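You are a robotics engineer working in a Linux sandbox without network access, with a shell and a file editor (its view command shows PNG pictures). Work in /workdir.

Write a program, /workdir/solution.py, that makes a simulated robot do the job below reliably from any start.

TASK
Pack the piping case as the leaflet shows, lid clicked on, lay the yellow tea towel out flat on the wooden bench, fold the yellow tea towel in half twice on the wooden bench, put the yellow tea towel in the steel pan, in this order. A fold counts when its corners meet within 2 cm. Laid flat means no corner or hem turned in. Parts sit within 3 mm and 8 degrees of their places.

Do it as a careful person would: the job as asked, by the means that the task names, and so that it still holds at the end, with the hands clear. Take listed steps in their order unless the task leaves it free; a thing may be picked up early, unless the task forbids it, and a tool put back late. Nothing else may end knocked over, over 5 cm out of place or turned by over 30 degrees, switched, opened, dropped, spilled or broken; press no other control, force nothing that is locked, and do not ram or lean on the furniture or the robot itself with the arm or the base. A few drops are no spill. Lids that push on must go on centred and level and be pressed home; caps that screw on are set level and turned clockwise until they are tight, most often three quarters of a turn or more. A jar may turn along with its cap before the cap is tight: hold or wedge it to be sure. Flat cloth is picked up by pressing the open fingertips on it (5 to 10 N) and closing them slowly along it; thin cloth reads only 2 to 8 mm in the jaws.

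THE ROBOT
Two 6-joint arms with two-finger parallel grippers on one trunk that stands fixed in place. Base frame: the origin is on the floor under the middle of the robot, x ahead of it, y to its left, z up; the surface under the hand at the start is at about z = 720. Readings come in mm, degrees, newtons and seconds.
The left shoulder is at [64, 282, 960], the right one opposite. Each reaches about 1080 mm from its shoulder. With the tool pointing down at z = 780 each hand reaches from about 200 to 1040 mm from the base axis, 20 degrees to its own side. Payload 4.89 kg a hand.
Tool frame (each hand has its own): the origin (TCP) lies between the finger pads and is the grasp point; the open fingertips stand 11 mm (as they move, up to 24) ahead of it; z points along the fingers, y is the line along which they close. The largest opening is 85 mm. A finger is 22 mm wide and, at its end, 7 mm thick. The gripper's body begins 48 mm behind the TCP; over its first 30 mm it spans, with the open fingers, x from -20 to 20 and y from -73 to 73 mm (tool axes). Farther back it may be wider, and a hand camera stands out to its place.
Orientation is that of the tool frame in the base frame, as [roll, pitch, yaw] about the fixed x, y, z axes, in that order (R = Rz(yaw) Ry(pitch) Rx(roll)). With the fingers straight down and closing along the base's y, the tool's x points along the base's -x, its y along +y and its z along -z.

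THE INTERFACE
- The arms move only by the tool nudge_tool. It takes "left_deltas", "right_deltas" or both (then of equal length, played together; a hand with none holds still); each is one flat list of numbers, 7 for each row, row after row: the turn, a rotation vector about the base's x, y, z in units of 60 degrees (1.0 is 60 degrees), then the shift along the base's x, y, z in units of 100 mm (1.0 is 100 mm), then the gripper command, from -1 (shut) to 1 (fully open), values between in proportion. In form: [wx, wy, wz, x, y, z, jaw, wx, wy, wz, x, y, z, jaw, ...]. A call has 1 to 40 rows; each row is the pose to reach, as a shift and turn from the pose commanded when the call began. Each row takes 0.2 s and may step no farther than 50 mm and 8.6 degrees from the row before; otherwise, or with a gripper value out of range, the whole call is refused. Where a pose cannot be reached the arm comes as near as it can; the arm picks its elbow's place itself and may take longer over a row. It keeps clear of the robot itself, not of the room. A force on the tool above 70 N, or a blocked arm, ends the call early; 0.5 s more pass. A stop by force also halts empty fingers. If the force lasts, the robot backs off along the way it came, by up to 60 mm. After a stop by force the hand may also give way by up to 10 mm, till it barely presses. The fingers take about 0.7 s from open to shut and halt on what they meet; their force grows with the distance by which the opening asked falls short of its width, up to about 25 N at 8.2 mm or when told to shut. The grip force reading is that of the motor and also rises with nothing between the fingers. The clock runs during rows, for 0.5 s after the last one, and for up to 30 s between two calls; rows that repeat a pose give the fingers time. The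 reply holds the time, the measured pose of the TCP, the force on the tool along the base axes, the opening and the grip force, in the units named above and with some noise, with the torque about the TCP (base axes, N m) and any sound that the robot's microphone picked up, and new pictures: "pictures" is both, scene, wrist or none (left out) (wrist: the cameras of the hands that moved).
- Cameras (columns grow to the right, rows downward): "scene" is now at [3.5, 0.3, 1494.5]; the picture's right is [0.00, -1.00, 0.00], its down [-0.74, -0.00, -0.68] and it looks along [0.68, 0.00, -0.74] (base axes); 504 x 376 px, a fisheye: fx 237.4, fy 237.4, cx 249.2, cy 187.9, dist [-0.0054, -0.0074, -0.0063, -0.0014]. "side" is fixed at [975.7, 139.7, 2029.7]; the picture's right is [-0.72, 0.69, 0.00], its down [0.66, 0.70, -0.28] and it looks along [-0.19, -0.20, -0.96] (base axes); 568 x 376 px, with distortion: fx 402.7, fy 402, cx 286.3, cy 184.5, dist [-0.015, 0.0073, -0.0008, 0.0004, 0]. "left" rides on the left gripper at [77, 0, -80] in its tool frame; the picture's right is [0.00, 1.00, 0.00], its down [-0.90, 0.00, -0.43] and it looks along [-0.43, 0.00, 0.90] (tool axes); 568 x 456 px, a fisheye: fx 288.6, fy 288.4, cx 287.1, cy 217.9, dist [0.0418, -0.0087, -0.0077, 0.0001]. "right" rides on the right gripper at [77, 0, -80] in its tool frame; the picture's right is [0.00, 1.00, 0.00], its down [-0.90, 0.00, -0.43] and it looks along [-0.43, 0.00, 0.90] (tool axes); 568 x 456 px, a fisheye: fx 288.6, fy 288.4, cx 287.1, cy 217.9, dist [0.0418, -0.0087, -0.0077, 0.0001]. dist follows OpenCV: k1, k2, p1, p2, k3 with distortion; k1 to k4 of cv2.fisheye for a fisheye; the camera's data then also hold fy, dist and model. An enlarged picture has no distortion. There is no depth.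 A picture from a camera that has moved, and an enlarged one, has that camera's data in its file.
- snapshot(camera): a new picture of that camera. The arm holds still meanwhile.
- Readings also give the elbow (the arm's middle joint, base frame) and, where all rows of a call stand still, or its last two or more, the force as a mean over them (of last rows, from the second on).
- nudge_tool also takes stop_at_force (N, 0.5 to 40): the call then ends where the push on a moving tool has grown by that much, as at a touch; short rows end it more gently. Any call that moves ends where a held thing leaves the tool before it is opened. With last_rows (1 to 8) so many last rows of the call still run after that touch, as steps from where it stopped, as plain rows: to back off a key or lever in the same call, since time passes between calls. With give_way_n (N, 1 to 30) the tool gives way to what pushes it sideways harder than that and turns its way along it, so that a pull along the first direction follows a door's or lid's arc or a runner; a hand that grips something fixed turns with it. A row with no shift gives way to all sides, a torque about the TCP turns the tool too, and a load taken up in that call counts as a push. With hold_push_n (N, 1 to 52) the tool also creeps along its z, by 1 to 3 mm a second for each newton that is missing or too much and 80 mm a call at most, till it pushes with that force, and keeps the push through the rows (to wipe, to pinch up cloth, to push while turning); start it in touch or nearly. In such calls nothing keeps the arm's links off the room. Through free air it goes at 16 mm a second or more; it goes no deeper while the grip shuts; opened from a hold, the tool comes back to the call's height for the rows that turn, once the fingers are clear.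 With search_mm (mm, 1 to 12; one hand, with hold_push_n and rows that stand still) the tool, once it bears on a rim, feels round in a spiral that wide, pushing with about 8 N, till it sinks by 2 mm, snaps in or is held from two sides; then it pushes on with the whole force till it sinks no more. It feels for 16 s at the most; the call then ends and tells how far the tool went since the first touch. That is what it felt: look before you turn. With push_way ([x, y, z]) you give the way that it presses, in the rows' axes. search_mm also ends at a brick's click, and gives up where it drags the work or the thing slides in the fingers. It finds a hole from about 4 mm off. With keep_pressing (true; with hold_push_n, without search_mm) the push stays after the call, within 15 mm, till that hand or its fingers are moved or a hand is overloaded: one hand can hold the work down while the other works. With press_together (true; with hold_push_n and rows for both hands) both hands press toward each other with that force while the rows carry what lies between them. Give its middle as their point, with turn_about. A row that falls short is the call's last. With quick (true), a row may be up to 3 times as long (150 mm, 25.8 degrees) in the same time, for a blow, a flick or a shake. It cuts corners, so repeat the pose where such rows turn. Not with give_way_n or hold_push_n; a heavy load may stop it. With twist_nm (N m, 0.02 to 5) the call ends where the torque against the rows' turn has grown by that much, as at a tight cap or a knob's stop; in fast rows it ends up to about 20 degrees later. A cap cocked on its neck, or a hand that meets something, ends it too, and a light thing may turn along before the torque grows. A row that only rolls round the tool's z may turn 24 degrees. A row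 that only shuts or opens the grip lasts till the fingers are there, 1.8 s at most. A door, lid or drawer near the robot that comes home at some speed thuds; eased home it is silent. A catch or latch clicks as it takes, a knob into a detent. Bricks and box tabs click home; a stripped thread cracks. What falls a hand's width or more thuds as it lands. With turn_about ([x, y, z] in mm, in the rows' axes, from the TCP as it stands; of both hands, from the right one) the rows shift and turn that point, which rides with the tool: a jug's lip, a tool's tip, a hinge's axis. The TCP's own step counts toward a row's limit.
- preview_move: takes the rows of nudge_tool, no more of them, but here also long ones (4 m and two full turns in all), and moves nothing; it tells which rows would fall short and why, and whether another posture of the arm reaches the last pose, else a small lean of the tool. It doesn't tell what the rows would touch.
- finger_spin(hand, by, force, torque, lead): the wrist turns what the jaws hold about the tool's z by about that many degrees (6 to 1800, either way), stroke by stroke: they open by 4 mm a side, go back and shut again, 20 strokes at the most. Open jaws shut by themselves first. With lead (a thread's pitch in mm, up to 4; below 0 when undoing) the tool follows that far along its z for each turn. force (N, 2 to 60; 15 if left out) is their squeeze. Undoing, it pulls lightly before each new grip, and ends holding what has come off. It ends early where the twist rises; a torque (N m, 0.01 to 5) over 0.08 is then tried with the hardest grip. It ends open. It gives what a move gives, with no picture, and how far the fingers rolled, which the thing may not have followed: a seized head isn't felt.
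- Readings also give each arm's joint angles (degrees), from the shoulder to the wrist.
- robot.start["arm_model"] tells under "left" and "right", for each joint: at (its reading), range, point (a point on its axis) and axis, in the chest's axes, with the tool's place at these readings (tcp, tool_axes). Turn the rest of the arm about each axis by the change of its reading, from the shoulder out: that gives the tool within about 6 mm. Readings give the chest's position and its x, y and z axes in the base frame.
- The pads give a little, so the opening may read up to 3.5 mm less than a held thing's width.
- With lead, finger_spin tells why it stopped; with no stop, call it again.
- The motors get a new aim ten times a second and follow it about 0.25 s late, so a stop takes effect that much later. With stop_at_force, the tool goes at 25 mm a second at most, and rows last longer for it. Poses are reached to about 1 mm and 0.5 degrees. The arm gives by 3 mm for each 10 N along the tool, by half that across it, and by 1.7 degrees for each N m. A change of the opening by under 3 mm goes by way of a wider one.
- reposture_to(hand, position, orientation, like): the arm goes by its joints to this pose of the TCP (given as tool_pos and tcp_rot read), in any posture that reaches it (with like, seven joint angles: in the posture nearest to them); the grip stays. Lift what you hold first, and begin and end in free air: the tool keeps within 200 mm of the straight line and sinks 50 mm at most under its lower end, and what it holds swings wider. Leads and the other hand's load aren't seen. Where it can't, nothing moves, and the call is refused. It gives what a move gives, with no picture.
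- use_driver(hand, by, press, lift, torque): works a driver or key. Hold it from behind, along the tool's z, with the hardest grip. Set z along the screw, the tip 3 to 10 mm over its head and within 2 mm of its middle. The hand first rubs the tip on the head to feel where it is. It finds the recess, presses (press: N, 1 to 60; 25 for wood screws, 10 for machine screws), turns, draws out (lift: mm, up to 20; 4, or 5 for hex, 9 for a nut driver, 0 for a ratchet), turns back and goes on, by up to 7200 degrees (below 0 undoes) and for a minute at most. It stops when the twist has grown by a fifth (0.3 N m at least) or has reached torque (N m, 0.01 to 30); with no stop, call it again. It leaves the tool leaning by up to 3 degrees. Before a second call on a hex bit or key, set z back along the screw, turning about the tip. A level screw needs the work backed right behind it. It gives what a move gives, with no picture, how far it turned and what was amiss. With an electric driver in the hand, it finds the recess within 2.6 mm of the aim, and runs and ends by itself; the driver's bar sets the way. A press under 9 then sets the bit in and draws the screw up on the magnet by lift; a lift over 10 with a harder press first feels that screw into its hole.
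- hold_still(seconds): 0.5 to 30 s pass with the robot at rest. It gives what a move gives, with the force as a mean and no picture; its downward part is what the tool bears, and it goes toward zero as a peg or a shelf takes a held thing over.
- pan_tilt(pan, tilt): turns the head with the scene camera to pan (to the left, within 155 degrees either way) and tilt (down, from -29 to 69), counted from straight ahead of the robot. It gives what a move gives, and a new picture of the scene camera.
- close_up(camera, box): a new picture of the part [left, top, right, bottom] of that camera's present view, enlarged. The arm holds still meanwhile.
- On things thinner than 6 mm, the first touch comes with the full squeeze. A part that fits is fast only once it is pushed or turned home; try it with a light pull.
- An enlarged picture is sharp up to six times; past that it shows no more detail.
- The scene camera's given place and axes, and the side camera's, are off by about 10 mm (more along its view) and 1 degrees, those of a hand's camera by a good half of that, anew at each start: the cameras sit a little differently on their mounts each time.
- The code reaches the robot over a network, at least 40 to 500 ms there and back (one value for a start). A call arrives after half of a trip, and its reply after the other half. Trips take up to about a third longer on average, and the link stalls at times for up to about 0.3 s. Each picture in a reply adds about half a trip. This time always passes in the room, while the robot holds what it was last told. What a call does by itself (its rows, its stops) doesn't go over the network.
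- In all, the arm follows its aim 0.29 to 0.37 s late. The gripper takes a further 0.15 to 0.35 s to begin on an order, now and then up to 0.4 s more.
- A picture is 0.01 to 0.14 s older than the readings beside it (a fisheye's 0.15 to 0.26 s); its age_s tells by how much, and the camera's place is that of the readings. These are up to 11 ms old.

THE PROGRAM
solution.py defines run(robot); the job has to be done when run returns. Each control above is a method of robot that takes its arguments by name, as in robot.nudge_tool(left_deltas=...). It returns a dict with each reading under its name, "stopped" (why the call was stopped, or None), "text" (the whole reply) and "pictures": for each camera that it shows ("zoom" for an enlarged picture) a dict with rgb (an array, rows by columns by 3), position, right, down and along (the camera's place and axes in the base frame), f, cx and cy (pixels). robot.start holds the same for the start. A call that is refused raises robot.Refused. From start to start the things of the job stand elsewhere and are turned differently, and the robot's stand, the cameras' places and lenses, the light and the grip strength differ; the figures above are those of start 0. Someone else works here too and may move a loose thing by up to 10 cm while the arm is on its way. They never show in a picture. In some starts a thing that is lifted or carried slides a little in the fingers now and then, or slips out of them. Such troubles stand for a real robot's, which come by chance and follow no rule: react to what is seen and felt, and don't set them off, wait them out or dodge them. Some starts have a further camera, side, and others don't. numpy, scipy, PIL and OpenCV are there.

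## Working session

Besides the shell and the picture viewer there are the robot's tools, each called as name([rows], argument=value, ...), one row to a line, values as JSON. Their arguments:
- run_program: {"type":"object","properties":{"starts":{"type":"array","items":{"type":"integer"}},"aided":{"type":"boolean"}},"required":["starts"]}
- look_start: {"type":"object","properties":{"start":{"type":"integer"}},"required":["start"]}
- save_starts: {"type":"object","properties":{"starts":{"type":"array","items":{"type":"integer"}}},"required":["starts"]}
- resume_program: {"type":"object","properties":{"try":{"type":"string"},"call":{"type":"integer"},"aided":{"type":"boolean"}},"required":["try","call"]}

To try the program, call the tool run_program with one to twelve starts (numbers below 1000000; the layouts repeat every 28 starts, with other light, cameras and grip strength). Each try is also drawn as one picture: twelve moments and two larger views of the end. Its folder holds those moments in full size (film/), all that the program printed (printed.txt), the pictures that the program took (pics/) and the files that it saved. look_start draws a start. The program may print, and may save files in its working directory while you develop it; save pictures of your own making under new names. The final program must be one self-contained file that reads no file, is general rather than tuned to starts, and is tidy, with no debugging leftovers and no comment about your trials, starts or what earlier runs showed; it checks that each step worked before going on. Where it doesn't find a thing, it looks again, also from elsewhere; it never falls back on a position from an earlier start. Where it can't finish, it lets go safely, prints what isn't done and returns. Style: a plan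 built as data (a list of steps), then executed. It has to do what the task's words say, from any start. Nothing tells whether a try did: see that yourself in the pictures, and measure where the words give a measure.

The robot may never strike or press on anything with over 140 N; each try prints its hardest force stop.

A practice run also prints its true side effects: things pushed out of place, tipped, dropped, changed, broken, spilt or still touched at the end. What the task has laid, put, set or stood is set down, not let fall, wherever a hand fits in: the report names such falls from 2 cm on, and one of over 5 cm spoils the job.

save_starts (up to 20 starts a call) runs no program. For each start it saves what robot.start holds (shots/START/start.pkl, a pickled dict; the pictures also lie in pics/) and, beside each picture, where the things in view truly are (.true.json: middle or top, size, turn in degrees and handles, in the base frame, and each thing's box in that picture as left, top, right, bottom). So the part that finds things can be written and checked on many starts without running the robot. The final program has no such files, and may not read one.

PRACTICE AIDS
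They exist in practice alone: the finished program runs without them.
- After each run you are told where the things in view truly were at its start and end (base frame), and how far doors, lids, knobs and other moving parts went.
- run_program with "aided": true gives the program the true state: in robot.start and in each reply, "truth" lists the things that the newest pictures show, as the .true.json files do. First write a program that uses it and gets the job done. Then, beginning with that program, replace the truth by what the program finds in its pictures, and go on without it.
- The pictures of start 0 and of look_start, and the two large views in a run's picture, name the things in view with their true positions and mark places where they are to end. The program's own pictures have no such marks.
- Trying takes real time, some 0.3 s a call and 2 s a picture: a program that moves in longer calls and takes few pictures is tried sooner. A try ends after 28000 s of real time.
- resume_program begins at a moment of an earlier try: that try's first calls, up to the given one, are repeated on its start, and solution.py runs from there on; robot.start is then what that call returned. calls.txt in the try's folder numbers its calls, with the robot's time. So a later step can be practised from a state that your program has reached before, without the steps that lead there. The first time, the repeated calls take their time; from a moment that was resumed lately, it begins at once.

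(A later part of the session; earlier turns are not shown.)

View /workdir/view/a.png

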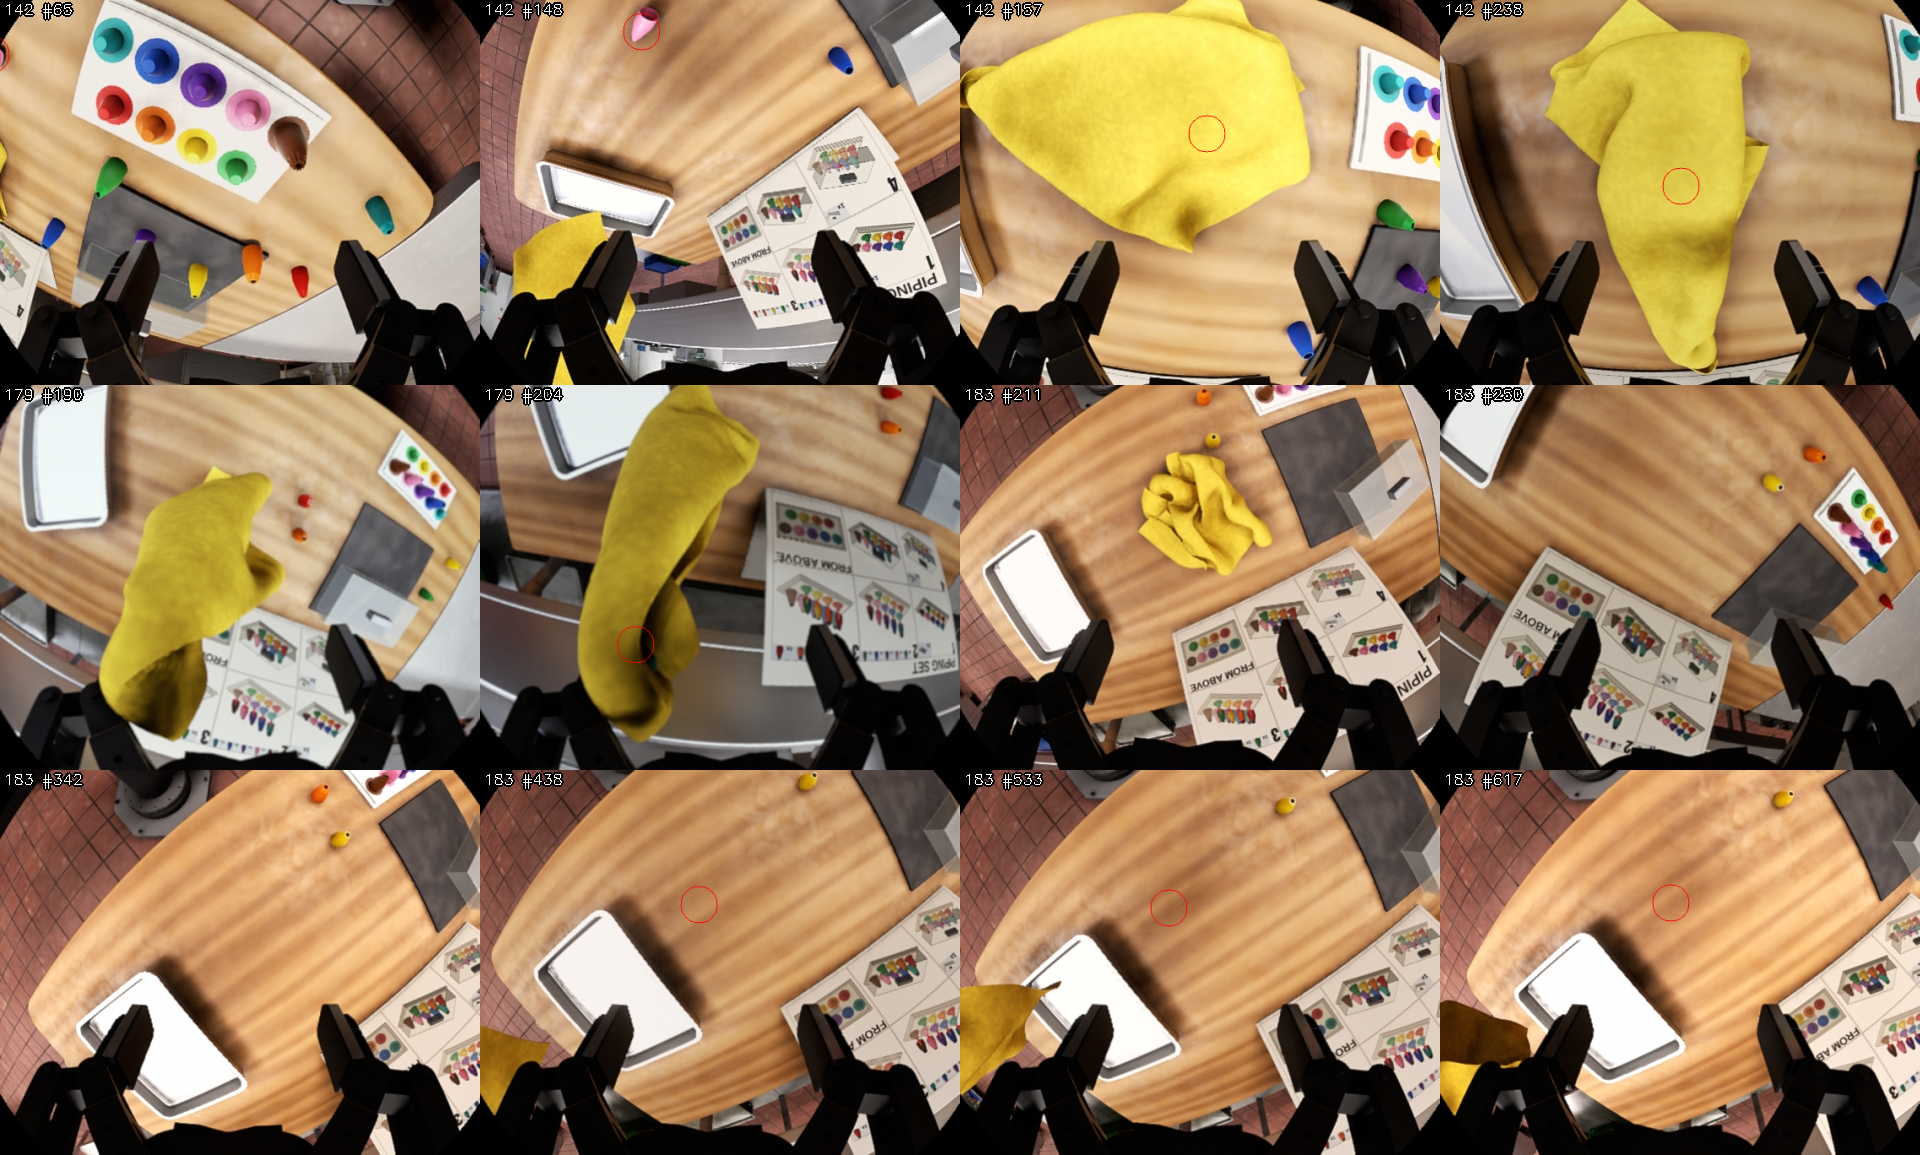

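```bash
cd /workdir; wc -l src/*.py; cat src/z_plan.py; cat src/k_towel.py
```

```text
   130 src/a_base.py
    71 src/b_kin.py
   123 src/c_body.py
   284 src/d_rig.py
   154 src/e_cam.py
   153 src/f_fit.py
   148 src/f_outline.py
   444 src/g_survey.py
   551 src/h_case.py
   337 src/i_plan.py
   261 src/j_hands.py
   384 src/k_towel.py
    56 src/z_plan.py
  3096 total
# ---------------------------------------------------------------- the plan

@dataclass
class Step:
    """One step of the job. If it fails, the plan goes on from the step named `again_from`, or ends if there is none."""

    name: str
    action: object
    again_from: str = None


def build_plan(rig, scene, spreader):
    packer, folder = Packer(rig, scene, spreader.uncover), Folder(spreader.hands)
    lay_flat = "lay the towel out flat"
    return [
        Step("find the things of the job", scene.survey),
        *(Step(f"put the {colour} tip on its peg", functools.partial(packer.pack_tip, colour)) for colour in COLOURS),
        Step("click the lid on", Closer(rig, scene).close),
        Step(lay_flat, spreader.lay_flat),
        Step("fold the towel in half", folder.fold_once, again_from=lay_flat),
        Step("fold the towel in half again", folder.fold_twice, again_from=lay_flat),
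        Step("put the towel in the pan", folder.put_in_pan, again_from=lay_flat),
    ]


def execute(plan, let_go, restarts=7):
    """Runs the steps in their order; returns those that are not done."""
    names, index = [step.name for step in plan], 0
    while index < len(plan):
        step = plan[index]
        log('=====',step.name)
        try:
            step.action()
            index += 1
        except Failed as trouble:
            print(f"Could not {step.name}: {trouble}.")
            log('FAILED',repr(trouble))
            with contextlib.suppress(Failed):
                let_go()
            if step.again_from is None or restarts == 0:
                break
            index, restarts = names.index(step.again_from), restarts - 1
    return names[index:]


def run(robot):
    rig = Rig(robot)
    scene = Scene(rig)
    spreader = Spreader(ClothHands(rig, scene))
    left_undone = execute(build_plan(rig, scene, spreader), spreader.let_go)
    for hand in HANDS * 2:
        with contextlib.suppress(Failed):
            if not rig.is_empty(hand):
                rig.set_down(hand)
            rig.park(hand)
    print("Not done: " + "; ".join(left_undone) + "." if left_undone else "The job is done.")
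# ---------------------------------------------------------------- the towel

LENGTH, WIDTH = 410.0, 311.0
DIAGONAL = math.hypot(LENGTH, WIDTH)
PINCH_OPENING = 48.0
HEM_INSET, EDGE_INSET, TIP_INSET = 38.0, 22.0, 37.0


def hem_hangs(hem, holder=None):
    """The ways in which the towel can hang from a hem; a `holder` has its corner by the tip."""
    return [replace(hang, holds={hand: (left, ridge / 2 if hand == holder else ridge) for hand, (left, ridge) in hang.holds.items()})
            for hang in Hang.pairs(hem - 2 * EDGE_INSET + (2 if holder else 10), 90, LENGTH + WIDTH - hem - HEM_INSET - 12, loose=True)]


def corner_hang(hand):
    return Hang({hand: (0.0, 0.0)}, DIAGONAL - TIP_INSET)


def corner_pinch(point, yaw, end=0):
    """The pinch at a corner that points toward `yaw`. Its ridge runs out to the corner's tip, or else
    along the hem of which the corner is the left (1) or the right (-1) end."""
    ridge, inset = yaw + 45 * end, EDGE_INSET if end else TIP_INSET
    return Aim(level_frame(point, ridge).to_base([-inset, end * HEM_INSET, -1]), ridge, PINCH_OPENING, True,
               thickness=ONE_LAYER, may_skew=True)


def corner_aim(cloth, corner, end=0):
    """The same, as near to the corner as both fingertips are on the cloth."""
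    for deeper in range(0, 41, 4):
        aim = corner_pinch(corner.point - heading(corner.yaw) * deeper, corner.yaw, end)
        if cloth.plan_distance(aim.point + np.outer([-1, 1], heading(aim.yaw + 90)) * (PINCH_OPENING / 2 + 3)).max() < -2:
            break
    return aim


def fold_pinches(frame, width):
    """The stations at which two hands can pinch the two ends of a fold that runs along the frame's y."""
    return [hang.station(frame, PINCH_OPENING, True) for hang in Hang.pairs(width - 2 * EDGE_INSET, 90, 0.0)]


def side_lengths(corners):
    return np.linalg.norm(corners - np.roll(corners, -1, 0), axis=1)


def long_side_first(corners):
    sides = side_lengths(corners)
    return np.roll(corners, int(sides[::2].sum() < sides[1::2].sum()), 0)


class Spreader:
    """Lays the towel out flat.

    Hung from one corner and drawn out, it shows the opposite corner; laid down from these two, it shows the other two.
    Laid down from the ends of a hem it comes out nearly flat, and laid down once more from the other hem, quite flat.
    """

    SPEED = 36.0

    def __init__(self, hands):
        self.hands, self.scene = hands, hands.scene
        self.taken = self.last_lay = None
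        self.was_flat = False

    # ---- where it can be laid

    def hem_schemes(self, hem, holder=None):
        """The ways to lay it from the ends of a hem of this length: wholly on the free bench, where it can be folded,
        or, as a step on the way, with at least the half that trails there."""
        hands, depth, schemes = self.hands, LENGTH + WIDTH - hem, []
        for frame, cost in hands.placements(self.taken, (0, depth, hem), (0, depth, hem), 7.5, 45):
            run_in = hands.run_in_over_edge(frame, hem)
            lay = Lay(frame, 2 * cost + (0 if run_in else 30), run_in or 55.0, 7.0, bool(run_in), hem_leads=True)
            sequels = fold_pinches(lay.at(depth / 2, turned=90 * (hem == LENGTH)), WIDTH)
            schemes += [Scheme(0.0, {}, hang, lay, sequels) for hang in hem_hangs(hem, holder)]
        surcharge = 400 if self.last_lay and self.last_lay.height > 10 else 130
        for frame, cost in hands.placements(self.taken, (-25, 0.65 * depth, hem - 30), (-25, 0.65 * depth, hem), 22.5, 70):
            run_in = hands.run_in_over_edge(frame, hem)
            aheads = np.linspace(0.3 * depth, depth, 15)
            inside = -self.scene.bench.plan_distance(frame.to_base([[[x, -hem / 2, 0], [x, hem / 2, 0]] for x in aheads])).max(1)
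            back_to = None if inside[-1] > 5 else aheads[inside > 45].max(initial=aheads[0])
            lay = Lay(frame, cost + surcharge, run_in or 55.0, 20.0, bool(run_in), hem_leads=back_to is None, back_to=back_to)
            schemes += [Scheme(0.0, {}, hang, lay, []) for hang in hem_hangs(hem, holder)]
        return hands.planner.rank(schemes)

    def schemes_for_hem(self, schemes, right, left, holder=None):
        """These schemes for the hem between two corners, or between a corner and the aim of a hand that holds on."""
        outward, found = bearing(left.point - right.point) - 90, []
        corners = {end: corner for end, corner in ((-1, right), (1, left)) if isinstance(corner, Corner)}
        aims = {end: corner_aim(self.hands.cloth, corner, end) for end, corner in corners.items()}
        for scheme in schemes:
            pinches = {hand: aims[side] for hand, side in scheme.hang.sides.items() if side in aims}
            swing = abs(wrap(bearing(scheme.lay.frame.r[:, 0]) - outward))
            if swing < 125 and holder not in pinches:
                found.append(replace(scheme, cost=0.2 * swing + 30 * sum(corner.flaw for corner in corners.values()), pinches=pinches))
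        return found

    def drawing_schemes(self, hand):
        """The ways to draw it out from one corner so that the other hand can take the corner that trails."""
        schemes, hang = [], corner_hang(hand)
        for frame, cost in self.hands.placements(self.taken, (-85, 190, 170), (-115, 330, 230), 30, 70):
            lay = Lay(frame, cost, 95.0, 130.0)
            trailing = corner_pinch(frame.p, bearing(-frame.r[:, 0]))
            aslant = abs(wrap(bearing(frame.r[:, 0]) - self.scene.bench.yaw - (90 if hand == "left" else -90)))
            if aslant < 125:
                schemes.append(Scheme(0.25 * aslant, {}, hang, lay, [{**lay.stations(hang)[-1], other(hand): trailing}]))
        return schemes

    def diagonal_schemes(self):
        """The ways to lay it from two opposite corners so that, with one of them still held, the other hand can take another."""
        schemes, (holder,), hang = [], self.hands.holding, Hang.pairs(DIAGONAL - 2 * TIP_INSET, 90, 232.0, loose=True)[0]
        side = hang.sides[holder]
        for frame, cost in self.hands.placements(self.taken, (-40, 130, 300), (-40, 200, 420), 15, 80):
            run_in, aslant = self.hands.run_in_over_edge(frame, 140), abs(wrap(bearing(frame.r[:, 0]) - self.scene.bench.yaw))
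            for height in (45.0, 120.0) if aslant < 65 else ():
                lay = Lay(frame, cost + 0.15 * height + (0 if run_in else 40), run_in + 25 if run_in else 70.0, height, bool(run_in))
                for end, surcharge in ((side, 0.0), (-side, 250.0)):
                    apex = corner_pinch(lay.at(0, 70 * end).p, bearing(-frame.r[:, 0]), side)
                    schemes.append(Scheme(surcharge, {}, hang, lay, [{holder: lay.stations(hang)[-1][holder], other(holder): apex}]))
        return schemes

    # ---- the passes

    def carry(self, schemes, middle, spares=()):
        scheme = self.hands.lift([replace(scheme, at_corners=True) for scheme in schemes], middle, self.SPEED, spares)
        self.hands.lay(scheme, self.SPEED)
        return scheme

    def lift_by_corner(self, cloth, schemes, height):
        """Lifts the towel by the corner that looks best, or else by its middle; `schemes` holds those of each hand."""
        corners = sorted(cloth.corners(), key=lambda corner: 5 * min(corner.flaw, 4) - dist(corner.point, cloth.middle))
        log('CORNERS',[(np.round(c.point[:2]).astype(int).tolist(),round(c.yaw),round(c.flaw,1)) for c in corners])
        corners += [Corner(cloth.middle + heading(yaw) * TIP_INSET, yaw, np.inf) for yaw in (0, 90)]
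        corners = [corner for corner in corners if all(dist(corner_aim(cloth, corner).point, lump) > 55 for lump in self.hands.lumps)]
        schemes = {hand: self.hands.planner.rank(schemes(hand))[:20] for hand in HANDS}
        for corner in corners:
            with contextlib.suppress(Unreachable):
                return self.hands.lift([replace(scheme, pinches={hand: corner_aim(cloth, corner)}, at_corners=True) for hand in HANDS
                                        for scheme in schemes[hand]], at_height(cloth.middle, self.scene.floor + height), self.SPEED)
        raise Unreachable("the towel is not within reach")

    def lay_by_diagonal(self, drawn):
        """Takes the end that trails in the free hand and lays the towel down from both."""
        hands, (holder,) = self.hands, self.hands.holding
        cloth = hands.watch(drawn.lay.at(30).p)
        corners = [corner for corner in cloth.corners() if heading(corner.yaw) @ drawn.lay.frame.r[:, 0] < 0.2]
        log('ENDS',[(np.round(drawn.lay.frame.to_local(c.point)[:2]).astype(int).tolist(),round(c.flaw,1)) for c in corners])
        if not corners:
            raise Missed("the towel's trailing end is not in sight")
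        aim = corner_aim(cloth, max(corners, key=lambda corner: dist(corner.point, hands.rig.fingertips(holder))))
        middle = at_height((aim.point + hands.rig.fingertips(holder)) / 2, self.scene.floor + 230)
        return self.carry([replace(scheme, pinches={other(holder): aim}) for scheme in self.diagonal_schemes()], middle)

    def lay_by_next_corner(self, laid, lenient):
        """After a diagonal lay, with one hand holding on: the other takes the corner of the upper flap, and they lay the towel down."""
        hands, (holder,) = self.hands, self.hands.holding
        held, cloth = Aim.of(hands.rig.pose(holder), hands.holding[holder]), hands.watch(laid.lay.at(50).p)
        corners = [corner for corner in cloth.corners() if dist(corner.point, laid.lay.frame.p) < 190 + 70 * lenient
                   and corner.flaw < 3 + 3 * lenient and heading(corner.yaw) @ laid.lay.frame.r[:, 0] < -0.4]
        log('NEXT',holder,[(np.round(laid.lay.frame.to_local(c.point)[:2]).astype(int).tolist(),round(c.flaw,1),round(dist(c.point,held.point)),round(1000*cloth.edge_on_top(c),1)) for c in corners])
        schemes = functools.cache(functools.partial(self.hem_schemes, holder=holder))
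        for corner in sorted(corners, key=cloth.edge_on_top, reverse=True):
            likely, unlikely = sorted((WIDTH, LENGTH), key=lambda hem: abs(hem - 36 - dist(corner.point, held.point)))
            ends = (held, corner) if laid.hang.sides[holder] > 0 else (corner, held)
            with contextlib.suppress(Unreachable):
                return self.carry(self.schemes_for_hem(schemes(likely), *ends, holder),
                                  at_height((corner.point + held.point) / 2, self.scene.floor + 280), schemes(unlikely))
        return None

    def open_out(self, cloth):
        hands, drawn = self.hands, self.lift_by_corner(cloth, self.drawing_schemes, 300.0)
        hands.lay(drawn, self.SPEED)
        for shortfall, lenient in ((25, False), (25, True), (45, True), (70, True)):
            (first,) = hands.holding
            laid = self.lay_by_diagonal(drawn)
            opposite = laid.hang.span > DIAGONAL - 2 * TIP_INSET - shortfall
            hands.release([other(first) if opposite else first])
            scheme = opposite and self.lay_by_next_corner(laid, lenient)
            if scheme:
                return scheme
            drawn = self.carry(self.drawing_schemes(*hands.holding), at_height(laid.lay.at(150).p, self.scene.floor + 330))
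        raise Missed("the hands do not find the ends of a hem")

    def lay_by_hem(self, cloth):
        """Lays the towel down from the ends of one of its hems; None if it shows none that the hands can take."""
        corners = [corner for corner in cloth.corners() if corner.flaw < 2.0 and self.scene.on_bench(0)(corner.point)]
        log('HEMS',[(np.round(c.point[:2]).astype(int).tolist(),round(c.yaw),round(c.flaw,1)) for c in cloth.corners()])
        laying, schemes = functools.cache(self.hem_schemes), []
        for (right, left), hem in itertools.product(itertools.permutations(corners, 2), (WIDTH, LENGTH)):
            outward, missing = bearing(left.point - right.point) - 90, hem - dist(right.point, left.point)
            if -18 < missing < 55 and max(abs(wrap(right.yaw - outward + 45)), abs(wrap(left.yaw - outward - 45))) < 28 \
                    and np.abs(cloth.plan_distance(np.linspace(right.point, left.point, 9))).max() < 30:
                held_last = 1 + heading(outward) @ self.last_lay.frame.r[:, 0] if self.last_lay else 0.0
                schemes += [replace(scheme, cost=scheme.cost + 5 * max(missing - 4, 0) + 70 * held_last)
                            for scheme in self.schemes_for_hem(laying(hem), right, left)]
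        with contextlib.suppress(Unreachable):
            return schemes and self.carry(schemes, at_height(cloth.middle, self.scene.floor + 230), laying(LENGTH) + laying(WIDTH))
        return None

    def lies_flat(self, cloth, slack):
        """Whether the towel's outline is that of the whole towel, with straight sides and sharp corners, on the free bench."""
        corners = long_side_first(cloth.quadrangle())
        rim = np.vstack([np.linspace(a, b, 16) for a, b in zip(corners, np.roll(corners, -1, 0))])
        missing, wavy = np.array([LENGTH, WIDTH] * 2) + 8 - side_lengths(corners), np.abs(cloth.plan_distance(rim)).max()
        log('FLAT?',np.round(side_lengths(corners)),'needs',np.round(missing),'blunt',round(cloth.plan_distance(corners).max()),'wavy',round(wavy),'area',round(cloth.area/LENGTH/WIDTH,3),'room',round(self.taken.plan_distance(rim).min()),round(cloth.sure.mean(),3))
        return np.abs(missing).max() < 13 + slack and wavy < 12 and self.taken.plan_distance(rim).min() > -15 and all(
            cloth.bluntness(corner, bearing(unit(corner - before) + unit(corner - after))) < 1.55
            for before, corner, after in zip(np.roll(corners, 1, 0), corners, np.roll(corners, -1, 0)))

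    def let_go(self):
        """Lays down what the hands still hold."""
        hands, rig = self.hands, self.hands.rig
        for hand in sorted(hands.holding, key=rig.width):
            down = rig.fingertips(hand)[2] < self.scene.floor + 50 and self.scene.on_bench(40)(rig.fingertips(hand))
            if len(hands.holding) == 1 and not down and rig.width(hand) > HELD_WIDTH:
                with contextlib.suppress(Failed):
                    lays = [Lay(frame, cost, 0.0, 20.0, heaped=230.0)
                            for frame, cost in hands.placements(self.scene.taken(), (-70, 200, 150), (-110, 260, 240), 30, 110)]
                    self.carry([Scheme(0.0, {}, corner_hang(hand), lay, []) for lay in lays], rig.fingertips(hand) + UP * 30)
            hands.release([hand])

    def look_under(self):
        scene, cloth = self.scene, self.hands.watch()
        places = [level_frame(cloth.middle + heading(yaw) * 230 + UP * 60, yaw) for yaw in range(0, 360, 30)]
        lays = [Lay(frame, 0.0, 0.0, 300.0, heaped=100.0) for frame in places if scene.bench.plan_distance(frame.p) < -40
                and min(scene.things[name].plan_distance(frame.p) for name in ("leaflet", "lid")) > 110]
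        self.lift_by_corner(cloth, lambda hand: [Scheme(0.0, {}, corner_hang(hand), lay, []) for lay in lays], 520.0)
        view = self.hands.rig.look_at(cloth.middle, 380.0, [hand for hand in HANDS if hand not in self.hands.holding])
        if view:
            known = dict(scene.things)
            scene.find_towel([view])
            scene.find_tips([view])
            scene.things.update(known)

    def uncover(self):
        """Lifts the towel, looks for tips where it lay, and lays it down clear of all tips."""
        for _ in range(5):
            try:
                self.look_under()
                break
            except (Missed, Dropped) as trouble:
                log('TROUBLE',repr(trouble))
            finally:
                self.let_go()
        self.hands.lumps.clear()
        self.hands.watch(self.scene.bench.pose.to_base([-110, 0, 0]))

    def lay_flat(self):
        """If an earlier call has ended with the towel flat, it is laid down anew even if it still is."""
        place, anew, self.last_lay = None, self.was_flat, None
        for attempt in range(20):
            try:
                cloth, self.taken = self.hands.watch(place), self.scene.taken()
                if not anew and self.lies_flat(cloth, np.clip(2 * attempt - 6, 0, 7)):
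                    self.was_flat = True
                    return
                scheme, anew = self.lay_by_hem(cloth) or self.open_out(cloth), False
                self.hands.release(HANDS, scheme)
                self.last_lay, place = scheme.lay, scheme.lay.at(scheme.hang.drop / 2 + 20).p
            except (Missed, Dropped, Blocked) as trouble:
                log('TROUBLE',repr(trouble))
                self.let_go()
                place = None
        raise Failed("the towel does not lie flat")


class Folder:
    """Folds the towel by lifting it along its middle and laying it down again, and takes it to the pan."""

    HALF, QUARTER = LENGTH / 2 + 5, WIDTH / 2 + 5
    LAYERS_OPENING, LAYERS_FORCE, GATHER_OPENING = 64.0, 15.0, 64.0

    def __init__(self, hands):
        self.hands, self.scene = hands, hands.scene
        self.hems_side = self.corners_side = None
        self.slack = 0.0

    def fold_schemes(self, cloth, lays):
        """The ways to fold the towel across its longer sides; `lays` pairs each lay with its sequels.
        Loose layers are pinched farther from their edge, and have to be thick enough in the fingers."""
        corners, layered, schemes = long_side_first(cloth.quadrangle()), self.hems_side is not None, []
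        ends = np.array([corners[:2].mean(0), corners[2:].mean(0)])
        ends += [way * (EDGE_INSET - (10 * np.sign(way @ self.hems_side) if layered else 0)) for way in map(unit, ends[::-1] - ends)]
        drop = side_lengths(corners)[::2].sum() / 4 - (self.LAYERS_OPENING if layered else PINCH_OPENING) / 2 + 10
        for yaw in bearing(ends[0] - ends[1]) + np.array([90, -90]):
            frame = level_frame(ends.mean(0) - UP, yaw)
            for hang, (lay, sequels) in itertools.product(Hang.pairs(dist(*ends), 90, drop), lays):
                swing = abs(wrap(bearing(lay.frame.r[:, 0]) - yaw))
                pinches = hang.station(frame, self.LAYERS_OPENING if layered else PINCH_OPENING, True)
                for aim in pinches.values() if layered else ():
                    aim.force, aim.thickness = self.LAYERS_FORCE, TWO_LAYERS if (aim.point - frame.p) @ self.hems_side > 0 else aim.thickness
                if swing < 130:
                    schemes.append(Scheme(0.25 * swing + 0.04 * dist(lay.frame.p, frame.p), pinches, hang.spanning(hang.span - 16 * layered), lay, sequels))
        return schemes, ends.mean(0) + UP * (drop + 35)

    def lift(self, schemes_for, speed):
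        """Takes the towel up; if it has been moved since it was watched, it is watched again."""
        for _ in range(2):
            with contextlib.suppress(Displaced):
                return self.hands.lift(*schemes_for(self.hands.cloth), speed)
            self.hands.watch()
        return self.hands.lift(*schemes_for(self.hands.cloth), speed)

    def fold(self, lays, speed):
        scheme = self.lift(lambda cloth: self.fold_schemes(cloth, lays), speed)
        self.hands.lay(scheme, speed)
        self.hands.release(HANDS, scheme)
        return scheme

    def check_fold(self, place, size, limit, bulging=False):
        """Layers that do not meet make the outline longer by half of what they miss, and wider by all of it. A towel that is
        `bulging` where it was gripped looks smaller than it is. Each fold that has to be done again eases the limit a little."""
        cloth = self.hands.watch(place)
        corners = cloth.quadrangle()
        excess = np.sort(side_lengths(corners)).reshape(2, 2) - np.array(size)[:, None]
        excess = np.maximum(excess, -excess - bulging * np.array([[12], [30]])).max(1).clip(0)
        log('FOLD?',np.round(np.sort(side_lengths(corners))),np.round(cloth.plan_distance(corners),1))
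        if np.hypot(*excess * [2, 1]) > limit + self.slack or cloth.plan_distance(corners).max() > 14 + 8 * bulging + self.slack:
            self.slack += 2.5
            raise Missed("the towel's corners do not meet")

    def fold_once(self):
        hands, lays, self.hems_side = self.hands, [], None
        for frame, cost in hands.placements(self.scene.taken(), (-20, self.HALF, WIDTH + 8), (-35, self.HALF + 10, WIDTH + 30), 15, 70):
            lay = Lay(frame, cost, 30.0, 6.0, lean=50.0)
            lays.append((lay, fold_pinches(lay.at(self.HALF / 2, turned=90), self.HALF - 12)))
        lay = self.fold(lays, 26.0).lay
        self.hems_side = -lay.frame.r[:, 0]
        self.check_fold(lay.at(self.HALF / 2).p, (self.HALF, WIDTH + 7), 11.5)

    def fold_twice(self):
        hands, lays = self.hands, []
        carriers = [hand for hand in HANDS if np.isfinite(hands.planner.estimate([{hand: Aim(self.scene.things["pan"].pose.p, 0.0)}]))]
        for frame, cost in hands.placements(self.scene.taken(), (-8, self.QUARTER, self.HALF + 44), (0, self.QUARTER + 22, self.HALF + 104), 15, 50):
            run_in = hands.run_in_over_edge(frame, self.HALF)
            cost += 0.5 * abs(wrap(bearing(frame.r[:, 0]) - self.scene.bench.yaw)) if run_in else 220
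            lay = Lay(frame, cost, run_in or 30.0, 9.0, bool(run_in), lean=48.0)
            lays.append((lay, [{hand: Aim(lay.at(30).p, bearing(frame.r[:, 0]), self.GATHER_OPENING, True)} for hand in carriers]))
        scheme = self.fold(lays, 18.0)
        with_hems = max(HANDS, key=lambda hand: hands.pinched[hand] @ self.hems_side)
        self.corners_side = scheme.lay.frame.r @ [-1, scheme.hang.sides[with_hems], 0]
        self.check_fold(scheme.lay.at(self.QUARTER / 2).p, (self.QUARTER, self.HALF), 20.0)

    def pan_schemes(self, cloth):
        """The ways to take all layers beside the towel's four corners, and to lay it in the pan with that end ahead."""
        corners, pan, opening, schemes = cloth.quadrangle(), self.scene.things["pan"], self.GATHER_OPENING, []
        free, *neighbours = np.roll(corners, -int(np.argmax(corners @ self.corners_side)), 0)[[0, 1, 3]]
        short, long = sorted((corner - free for corner in neighbours), key=np.linalg.norm)
        inward = np.cross(UP, unit(short)) * np.sign(np.cross(short, long)[2])
        aim = Aim(free + unit(short) * 30 + inward * (opening / 2 - 8), bearing(-short), opening, True, inward, FOUR_LAYERS)
        far, middle = free + short + long, free + (short + long) / 2
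        ahead = aim.point + inward * (opening / 2 - 6) - far
        for hand, yaw in itertools.product(HANDS, pan.yaw + np.array([90, -90])):
            turned = turn(UP, yaw - bearing(long))
            frame = level_frame(at_height(pan.pose.p + turned @ (far - middle), self.scene.floor + 4), bearing(turned @ ahead))
            hang = Hang({hand: (0.0, wrap(aim.yaw - bearing(ahead)))}, np.linalg.norm(ahead))
            schemes.append(Scheme(0.1 * abs(wrap(yaw - bearing(long))), {hand: aim}, hang, Lay(frame, 0.0, 5.0, 12.0), []))
        return schemes, middle + UP * 255

    def pan_has_moved(self, hand):
        """Looks for the pan past the towel that hangs from this hand."""
        view, pan = self.hands.rig.look(hand), self.scene.things["pan"]
        view.hidden |= cv2.dilate((yellow_cloth(view) > 0.2).astype(np.uint8), np.ones((7, 7)))
        found = self.scene.find_pan([view], 0.55, pan.pose.p)
        log('PANMOVED?',found,np.round(self.scene.things["pan"].pose.p-pan.pose.p))
        if not found or dist(self.scene.things["pan"].pose.p, pan.pose.p) < 15:
            self.scene.things["pan"] = pan
        return self.scene.things["pan"] is not pan

    def put_in_pan(self):
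        hands, scene = self.hands, self.scene
        view = hands.rig.look_at(scene.things["pan"].pose.p, 400.0)
        if not (view and scene.find_pan([view])) and not scene.find_pan(scene.overview()):
            raise Missed("the pan is not in sight")
        scheme = self.lift(self.pan_schemes, 20.0)
        (hand,) = hands.holding
        if self.pan_has_moved(hand):
            schemes = [replace(option, pinches={}) for option in self.pan_schemes(hands.cloth)[0] if hand in option.pinches]
            scheme = hands.lift(schemes, hands.rig.fingertips(hand), 20.0)
        hands.lay(scheme, 18.0)
        hands.release([hand])
        self.check_fold(at_height(scene.things["pan"].pose.p, scene.floor), (self.QUARTER, self.HALF), 24.0, bulging=True)
        log('PAN?',np.round(scene.things["pan"].pose.to_local(hands.cloth.quadrangle())[:,:2]).tolist())
        if scene.things["pan"].plan_distance(hands.cloth.outline).max() > 10:
            raise Missed("the towel is not wholly in the pan")
```

```bash
cd /workdir; cat src/j_hands.py
```

```text
# ---------------------------------------------------------------- handling cloth

class ClothHands:
    """Looks at the towel, pinches it up, carries it and lays it down."""

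    def __init__(self, rig, scene):
        self.rig, self.scene, self.planner = rig, scene, Planner(rig)
        self.holding, self.pinched, self.lumps = {}, {}, []

    @property
    def cloth(self):
        return self.scene.things["towel"]

    def watch(self, place=None):
        """The towel's outline. While a hand holds the towel, one picture of the given place has to do."""
        rig, views, cloth = self.rig, [], None
        place = self.cloth.middle if place is None else place
        for _ in range(1 if self.holding else 3):
            view = rig.look_at(place, 330.0 if self.holding else 440.0, [hand for hand in HANDS if hand not in self.holding], aim=12.0)
            views += [view] if view else []
            cloth = self.scene.find_towel(views) if views else None
            if cloth is None or cloth.sure.mean() > 0.995:
                break
            place = (cloth.middle + cloth.outline[~cloth.sure].mean(0)) / 2
        if cloth is None and not self.holding:
            cloth = self.scene.find_towel(self.scene.overview())
        if cloth is None:
            raise (Missed if self.holding else Failed)("the towel is not in sight")
        if self.scene.is_closed:
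            self.scene.find_pan(views, 0.7, self.scene.things["pan"].pose.p)
            self.scene.follow_closed_case(views)
        return cloth

    def placements(self, taken, needed, wanted, turn_step, cell):
        """Frames on the bench, spread evenly, in which the `needed` rectangle is free: each with a cost that is low
        where the `wanted` one has room to spare. A rectangle is given as where it begins and ends along x, and its width."""
        def rim(begin, end, width):
            corners = np.array([[begin, -width / 2, 0], [end, -width / 2, 0], [end, width / 2, 0], [begin, width / 2, 0]])
            return np.vstack([np.linspace(a, b, 6, endpoint=False) for a, b in zip(corners, np.roll(corners, -1, 0))])

        bench, found = self.scene.bench, {}
        places = np.array([(back - BENCH[0] / 2, left, 0) for back in range(14, 470, 8) for left in range(-440, 441, 8)], float)
        origins = bench.pose.to_base(places) * [1, 1, 0] + UP * self.scene.floor
        for yaw in bench.yaw + np.arange(0, 360, turn_step):
            axes = level_frame(np.zeros(3), yaw)
            usable = np.flatnonzero(taken.plan_distance(origins[:, None] + axes.to_base(rim(*needed))).min(1) > 4)
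            spare = taken.plan_distance(origins[usable, None] + axes.to_base(rim(*wanted)))
            costs = np.clip(24 - spare.min(1), 0, 30) + 0.8 * np.clip(-spare, 0, 80).mean(1)
            for cost, k in sorted(zip(costs, usable), key=lambda entry: entry[0]):
                found.setdefault((yaw, *((places[k, :2] + [BENCH[0] / 2, cell / 2]) // cell)), (level_frame(origins[k], yaw), cost))
        return list(found.values())

    def run_in_over_edge(self, frame, width):
        """How far short of this frame hanging cloth is clear of the bench's front edge; None if that is no way to it."""
        back = self.scene.bench.pose.to_local(frame.to_base([[0, -width / 2, 0], [0, width / 2, 0]]))[:, 0] + BENCH[0] / 2
        outward = frame.r[:, 0] @ self.scene.bench.pose.r[:, 0]
        return (back.max() + 40) / outward if outward > 0.93 and back.min() < 60 else None

    # ---- pinching

    def touch_down(self, hand, tool, opening):
        """Lowers the open fingertips till they bear; tells at which height the tool then is."""
        rig = self.rig
        rig.move({hand: [tool.shifted(UP * 18)]}, 30.0, opening, settle=1)
        rig.move({hand: [tool.shifted(UP * -8)]}, 4.0, stop_at_force=4.0)
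        return rig.pose(hand).p[2]

    def nip(self, hand, tool, opening, force):
        """Presses the open fingertips on the cloth and closes them slowly; tells how thick the cloth between them is."""
        rig = self.rig
        tool = Pose(at_height(tool.p, self.touch_down(hand, tool, opening)), tool.r)
        rig.play({hand: [(tool, width) for width in (opening, *np.linspace(opening, 8, int(opening / 6)))]}, **pressing(force))
        rig.jaws([hand], 0.0, **pressing(force))
        for _ in range(3):
            if rig.squeeze(hand) < 17:
                rig.play({hand: [(rig.pose(hand).shifted(UP * 1.5), 3.5)]})
                rig.jaws([hand], 0.0)
        return rig.width(hand)

    def smooth_out(self, hand, opening, creep=np.zeros(3)):
        """Opens the fingers while they bear on the cloth, which spreads the ridge that they have made."""
        rig = self.rig
        with contextlib.suppress(Dropped):
            rig.move({hand: [rig.pose(hand).shifted(UP * -14)]}, 3.0, stop_at_force=2.5)
            rig.play({hand: [(rig.pose(hand).shifted(creep * share), opening * share) for share in np.linspace(0, 1.2, 10).clip(0, 1)]},
                     **pressing(3.5))
        rig.jaws([hand], opening)

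    def displacement(self, hand, around, radius):
        """How far the towel's outline near a point has moved since it was last watched."""
        sheet = Sheet.around(at_height(around, self.cloth.middle[2]), (2 * radius + 40,) * 2, 2.0)
        newer = Cloth.find(self.scene.without([self.rig.look(hand)], "leaflet", "case", "lid"), sheet)
        shift = newer and self.cloth.shift_to(newer, sheet.frame.p, radius)
        if shift is None:
            raise Displaced("the towel is not where it was")
        return shift

    def hover(self, hand, scheme):
        """Brings the hand over its pinch and makes sure that the towel is still there; tells the tool's pose for the pinch."""
        aim, tool = scheme.pinches[hand], scheme.lifting[hand][0]
        try:
            self.rig.travel(hand, tool.shifted(UP * HOVER), opening=aim.opening, settle=1)
        except Blocked:
            self.planner.refused[hand].append(tool)
            raise
        if scheme.at_corners:
            return tool.shifted(self.displacement(hand, aim.point + heading(aim.yaw) * 20, 65.0))
        if not self.holding and np.linalg.norm(self.displacement(hand, aim.point, 230.0)) > 9:
            raise Displaced("the towel is not where it was")
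        return tool

    def pinch(self, hand, aim, tool):
        """Pinches the cloth up from above; tells whether the fingers hold it. A lump in it, which may be a tip, is left alone."""
        rig, (least, most), harder, deeper = self.rig, aim.thickness, 0, 0
        for attempts_left in (3, 2, 1, 0):
            opening, width = aim.opening + 4 * harder, 0.0
            with contextlib.suppress(Dropped):
                width = self.nip(hand, tool.shifted(heading(aim.yaw) * -deeper), opening, aim.force + 1.4 * min(harder, 2))
                log('  PINCH',hand,3-attempts_left,width,rig.squeeze(hand),harder,aim.force)
            if width > 17 and not self.scene.is_closed:
                self.lumps.append(aim.point)
                rig.jaws([hand], opening, over=2, wait=1)
                return False
            if width > (least if attempts_left else HELD_WIDTH) and (width < most or attempts_left < 2):
                return True
            harder, deeper = harder + (1 if width < most else -1), deeper + 4 * (width < ONE_LAYER[0])
            if rig.width(hand) > HELD_WIDTH:
                self.smooth_out(hand, opening)
            rig.jaws([hand], rig.width(hand) + 8, wait=1)
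            rig.shift(hand, UP * 25, speed=15.0)
        return False

    def gather(self, hand, aim, tool):
        """Sweeps the edges of a stack of layers against the finger that pins it, and lifts them a little;
        tells whether the fingers hold them all. If they do not, the stack is let down again."""
        def pose(width, height=None):
            axes = turn(np.cross(UP, aim.anchor), -min(math.degrees(math.atan(5 / (width + 7))), 12)) @ tool.r
            point = tool.advanced(finger_reach(aim.opening)).p + aim.anchor * (aim.opening - width) / 2 - axes[:, 2] * finger_reach(width)
            return Pose(at_height(point, height or point[2]), axes)

        rig, widths = self.rig, np.linspace(aim.opening, 12, int(aim.opening / 6))
        height = self.touch_down(hand, pose(aim.opening), aim.opening)
        rig.play({hand: [(pose(width, height), width) for width in (aim.opening, *widths)]}, **pressing(aim.force))
        rig.jaws([hand], 0.0, **pressing(aim.force))
        shut = rig.pose(hand)
        log('  GATHER',hand,rig.width(hand),rig.squeeze(hand))
        with contextlib.suppress(Dropped):
            rig.move({hand: [shut.shifted(UP * 20), shut.shifted(UP * 55 + aim.anchor * 12)]}, 12.0, settle=2)
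            if self.holds_all(hand, aim):
                return True
            rig.move({hand: [shut.shifted(UP * 20), shut.shifted(UP * 3)]}, 12.0)
        rig.jaws([hand], RELEASE_OPENING, over=3)
        return False

    def holds_all(self, hand, aim):
        """Whether the bench is bare where the corner of the stack lay that the hand has just lifted."""
        view = self.rig.look(hand)
        across, along = np.meshgrid(np.arange(13 - aim.opening / 2, aim.opening / 2 - 14), np.arange(-45.0, 25.0))
        strip = aim.point + across[..., None] * aim.anchor + along[..., None] * heading(aim.yaw)
        covered = np.mean(view.sample(yellow_cloth(view).astype(np.float32), view.project(strip)) > 0.5)
        log('  BARE',round(covered,3),self.rig.width(hand))
        return self.rig.width(hand) > aim.thickness[0] and covered < 0.03

    def take(self, hand, scheme):
        aim = scheme.pinches[hand]
        if not (self.pinch if aim.anchor is None else self.gather)(hand, aim, self.hover(hand, scheme)):
            self.rig.rise([hand], self.scene.floor + 110)
            raise Missed("the fingers do not get hold of the towel")
        self.holding[hand], self.pinched[hand] = scheme.flips[hand], aim.point

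    def check_holds(self):
        if any(self.rig.width(hand) < HELD_WIDTH for hand in self.holding):
            raise Dropped("the towel has left the fingers")

    def smooth_corner(self, hand, onward):
        """Lets go of a corner that has come down on the free bench, and strokes it out."""
        rig = self.rig
        aim = Aim.of(rig.pose(hand), self.holding[hand])
        for creep in np.outer([1, 0.6, 0], onward * 32 + heading(aim.yaw) * 5) if aim.point[2] < self.scene.floor + 22 else ():
            ends = [rig.pose(hand).shifted(creep)]
            if self.scene.taken().plan_distance(aim.point + creep + onward * 26) > 0 and rig.arms[hand].fits(ends)[0] \
                    and rig.clearance(hand, ends, RELEASE_OPENING, ignore=Planner.IGNORED)[0] > 7:
                log('  SMOOTH',hand,round(np.linalg.norm(creep)))
                return self.smooth_out(hand, RELEASE_OPENING, creep)

    def release(self, hands, scheme=None):
        """Lets go, in the way that the scheme just followed calls for."""
        rig, lay = self.rig, scheme and scheme.lay
        for hand in hands if lay and lay.hem_leads else ():
            self.smooth_corner(hand, lay.frame.r[:, 0])
        rig.jaws(hands, lay.opening if lay else RELEASE_OPENING, over=3, wait=1)
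        self.holding = {hand: flip for hand, flip in self.holding.items() if hand not in hands}
        if lay and lay.lean:
            rig.move(scheme.leaving, 8.0)
        rig.rise(hands, max(self.scene.floor + 120, *(rig.pose(hand).p[2] + 30 for hand in hands)))

    # ---- carrying

    @property
    def span(self):
        return dist(*(self.rig.fingertips(hand) for hand in HANDS))

    def stretch(self, longest):
        """Moves the hands apart till the cloth between them is taut."""
        rig, apart = self.rig, unit(self.rig.fingertips("left") - self.rig.fingertips("right"))
        goals = {}
        for hand, side in zip(HANDS, (1, -1)):
            poses = [rig.pose(hand).shifted(apart * side * by) for by in np.linspace(0, max(longest - self.span, 10) / 2, 12)]
            usable = rig.arms[hand].fits(poses) & (rig.clearance(hand, poses, ignore=Planner.IGNORED) > 12)
            goals[hand] = [poses[int(np.argmin(np.append(usable[1:], False)))]]
        with contextlib.suppress(OutOfReach):
            rig.move(goals, 2.5, stop_at_force=2.5)

    def replan(self, schemes, middle, taut):
        """The first of the schemes from where the hands are now, or else the best of the others that holds the cloth alike.
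        Once the cloth is taut, its span tells which of them fit it: a pleat may shorten it, but it hardly stretches."""
        def misfit(scheme):
            return max(scheme.hang.span - span, 3 * (span - scheme.hang.span))

        first, measured = schemes[0], taut and len(self.holding) == 2
        span = self.span if measured else first.hang.span
        alike = [replace(scheme, pinches={}) for scheme in schemes if scheme.hang.sides == first.hang.sides]
        limit = min(map(misfit, alike)) + 1
        for slack in (2 + 2 * first.hang.loose, 28):
            fitting = [replace(scheme, hang=scheme.hang.spanning(span - slack)) if measured else scheme
                       for scheme in alike if misfit(scheme) < limit]
            scheme = misfit(first) < limit and self.planner.work_out(fitting[0], middle, self.holding)
            scheme = scheme or self.planner.choose(fitting, middle, self.holding)
            if scheme:
                return scheme
        raise Blocked("there is no way to lay the towel down")

    def lift(self, schemes, middle, speed, spares=()):
        """Takes the towel up, over `middle`, by the best of these schemes, and tells which that is.
        The `spares` are for the case that it turns out to hang otherwise than thought."""
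        rig = self.rig
        scheme = self.planner.choose(schemes, middle, self.holding)
        if scheme is None:
            raise Unreachable("the hands have no way to take the towel")
        log('SCHEME',round(scheme.cost),{h:(np.round(a.point).astype(int).tolist(),round(a.yaw)) for h,a in scheme.pinches.items()},np.round(self.scene.bench.pose.to_local(scheme.lay.frame.p)[:2]+[347,0]),round(wrap(bearing(scheme.lay.frame.r[:,0])-self.scene.bench.yaw)),'edge' if scheme.lay.over_edge else '',scheme.lay.height,round(scheme.hang.span),{h[0]:[round(tilt_of(-q.r[:,2])) for q in scheme.lifting[h]+scheme.laying[h]] for h in scheme.lifting})
        for hand in set(HANDS) - set(scheme.lifting):
            rig.park(hand)
        for hand in scheme.pinches:
            self.take(hand, scheme)
        if scheme.pinches:
            scheme = self.replan([scheme, *schemes], middle, not scheme.hang.loose)
        rig.move(scheme.lifting, speed, settle=2)
        if scheme.hang.loose:
            self.check_holds()
            self.stretch(max(option.hang.span for option in [scheme, *spares]) + 34)
            log('  span',round(self.span),'expected',round(scheme.hang.span))
            log('PEEK','taut')
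            scheme = self.replan([scheme, *schemes, *spares], np.mean([rig.fingertips(hand) for hand in HANDS], 0), True)
            rig.move(scheme.lifting, speed, settle=1)
        self.check_holds()
        return scheme

    def lay(self, scheme, speed):
        self.rig.move(scheme.laying, speed, settle=1)
        log('PEEK','laid' if len(self.holding)==2 and scheme.lay.height<40 else '')
        self.check_holds()
```

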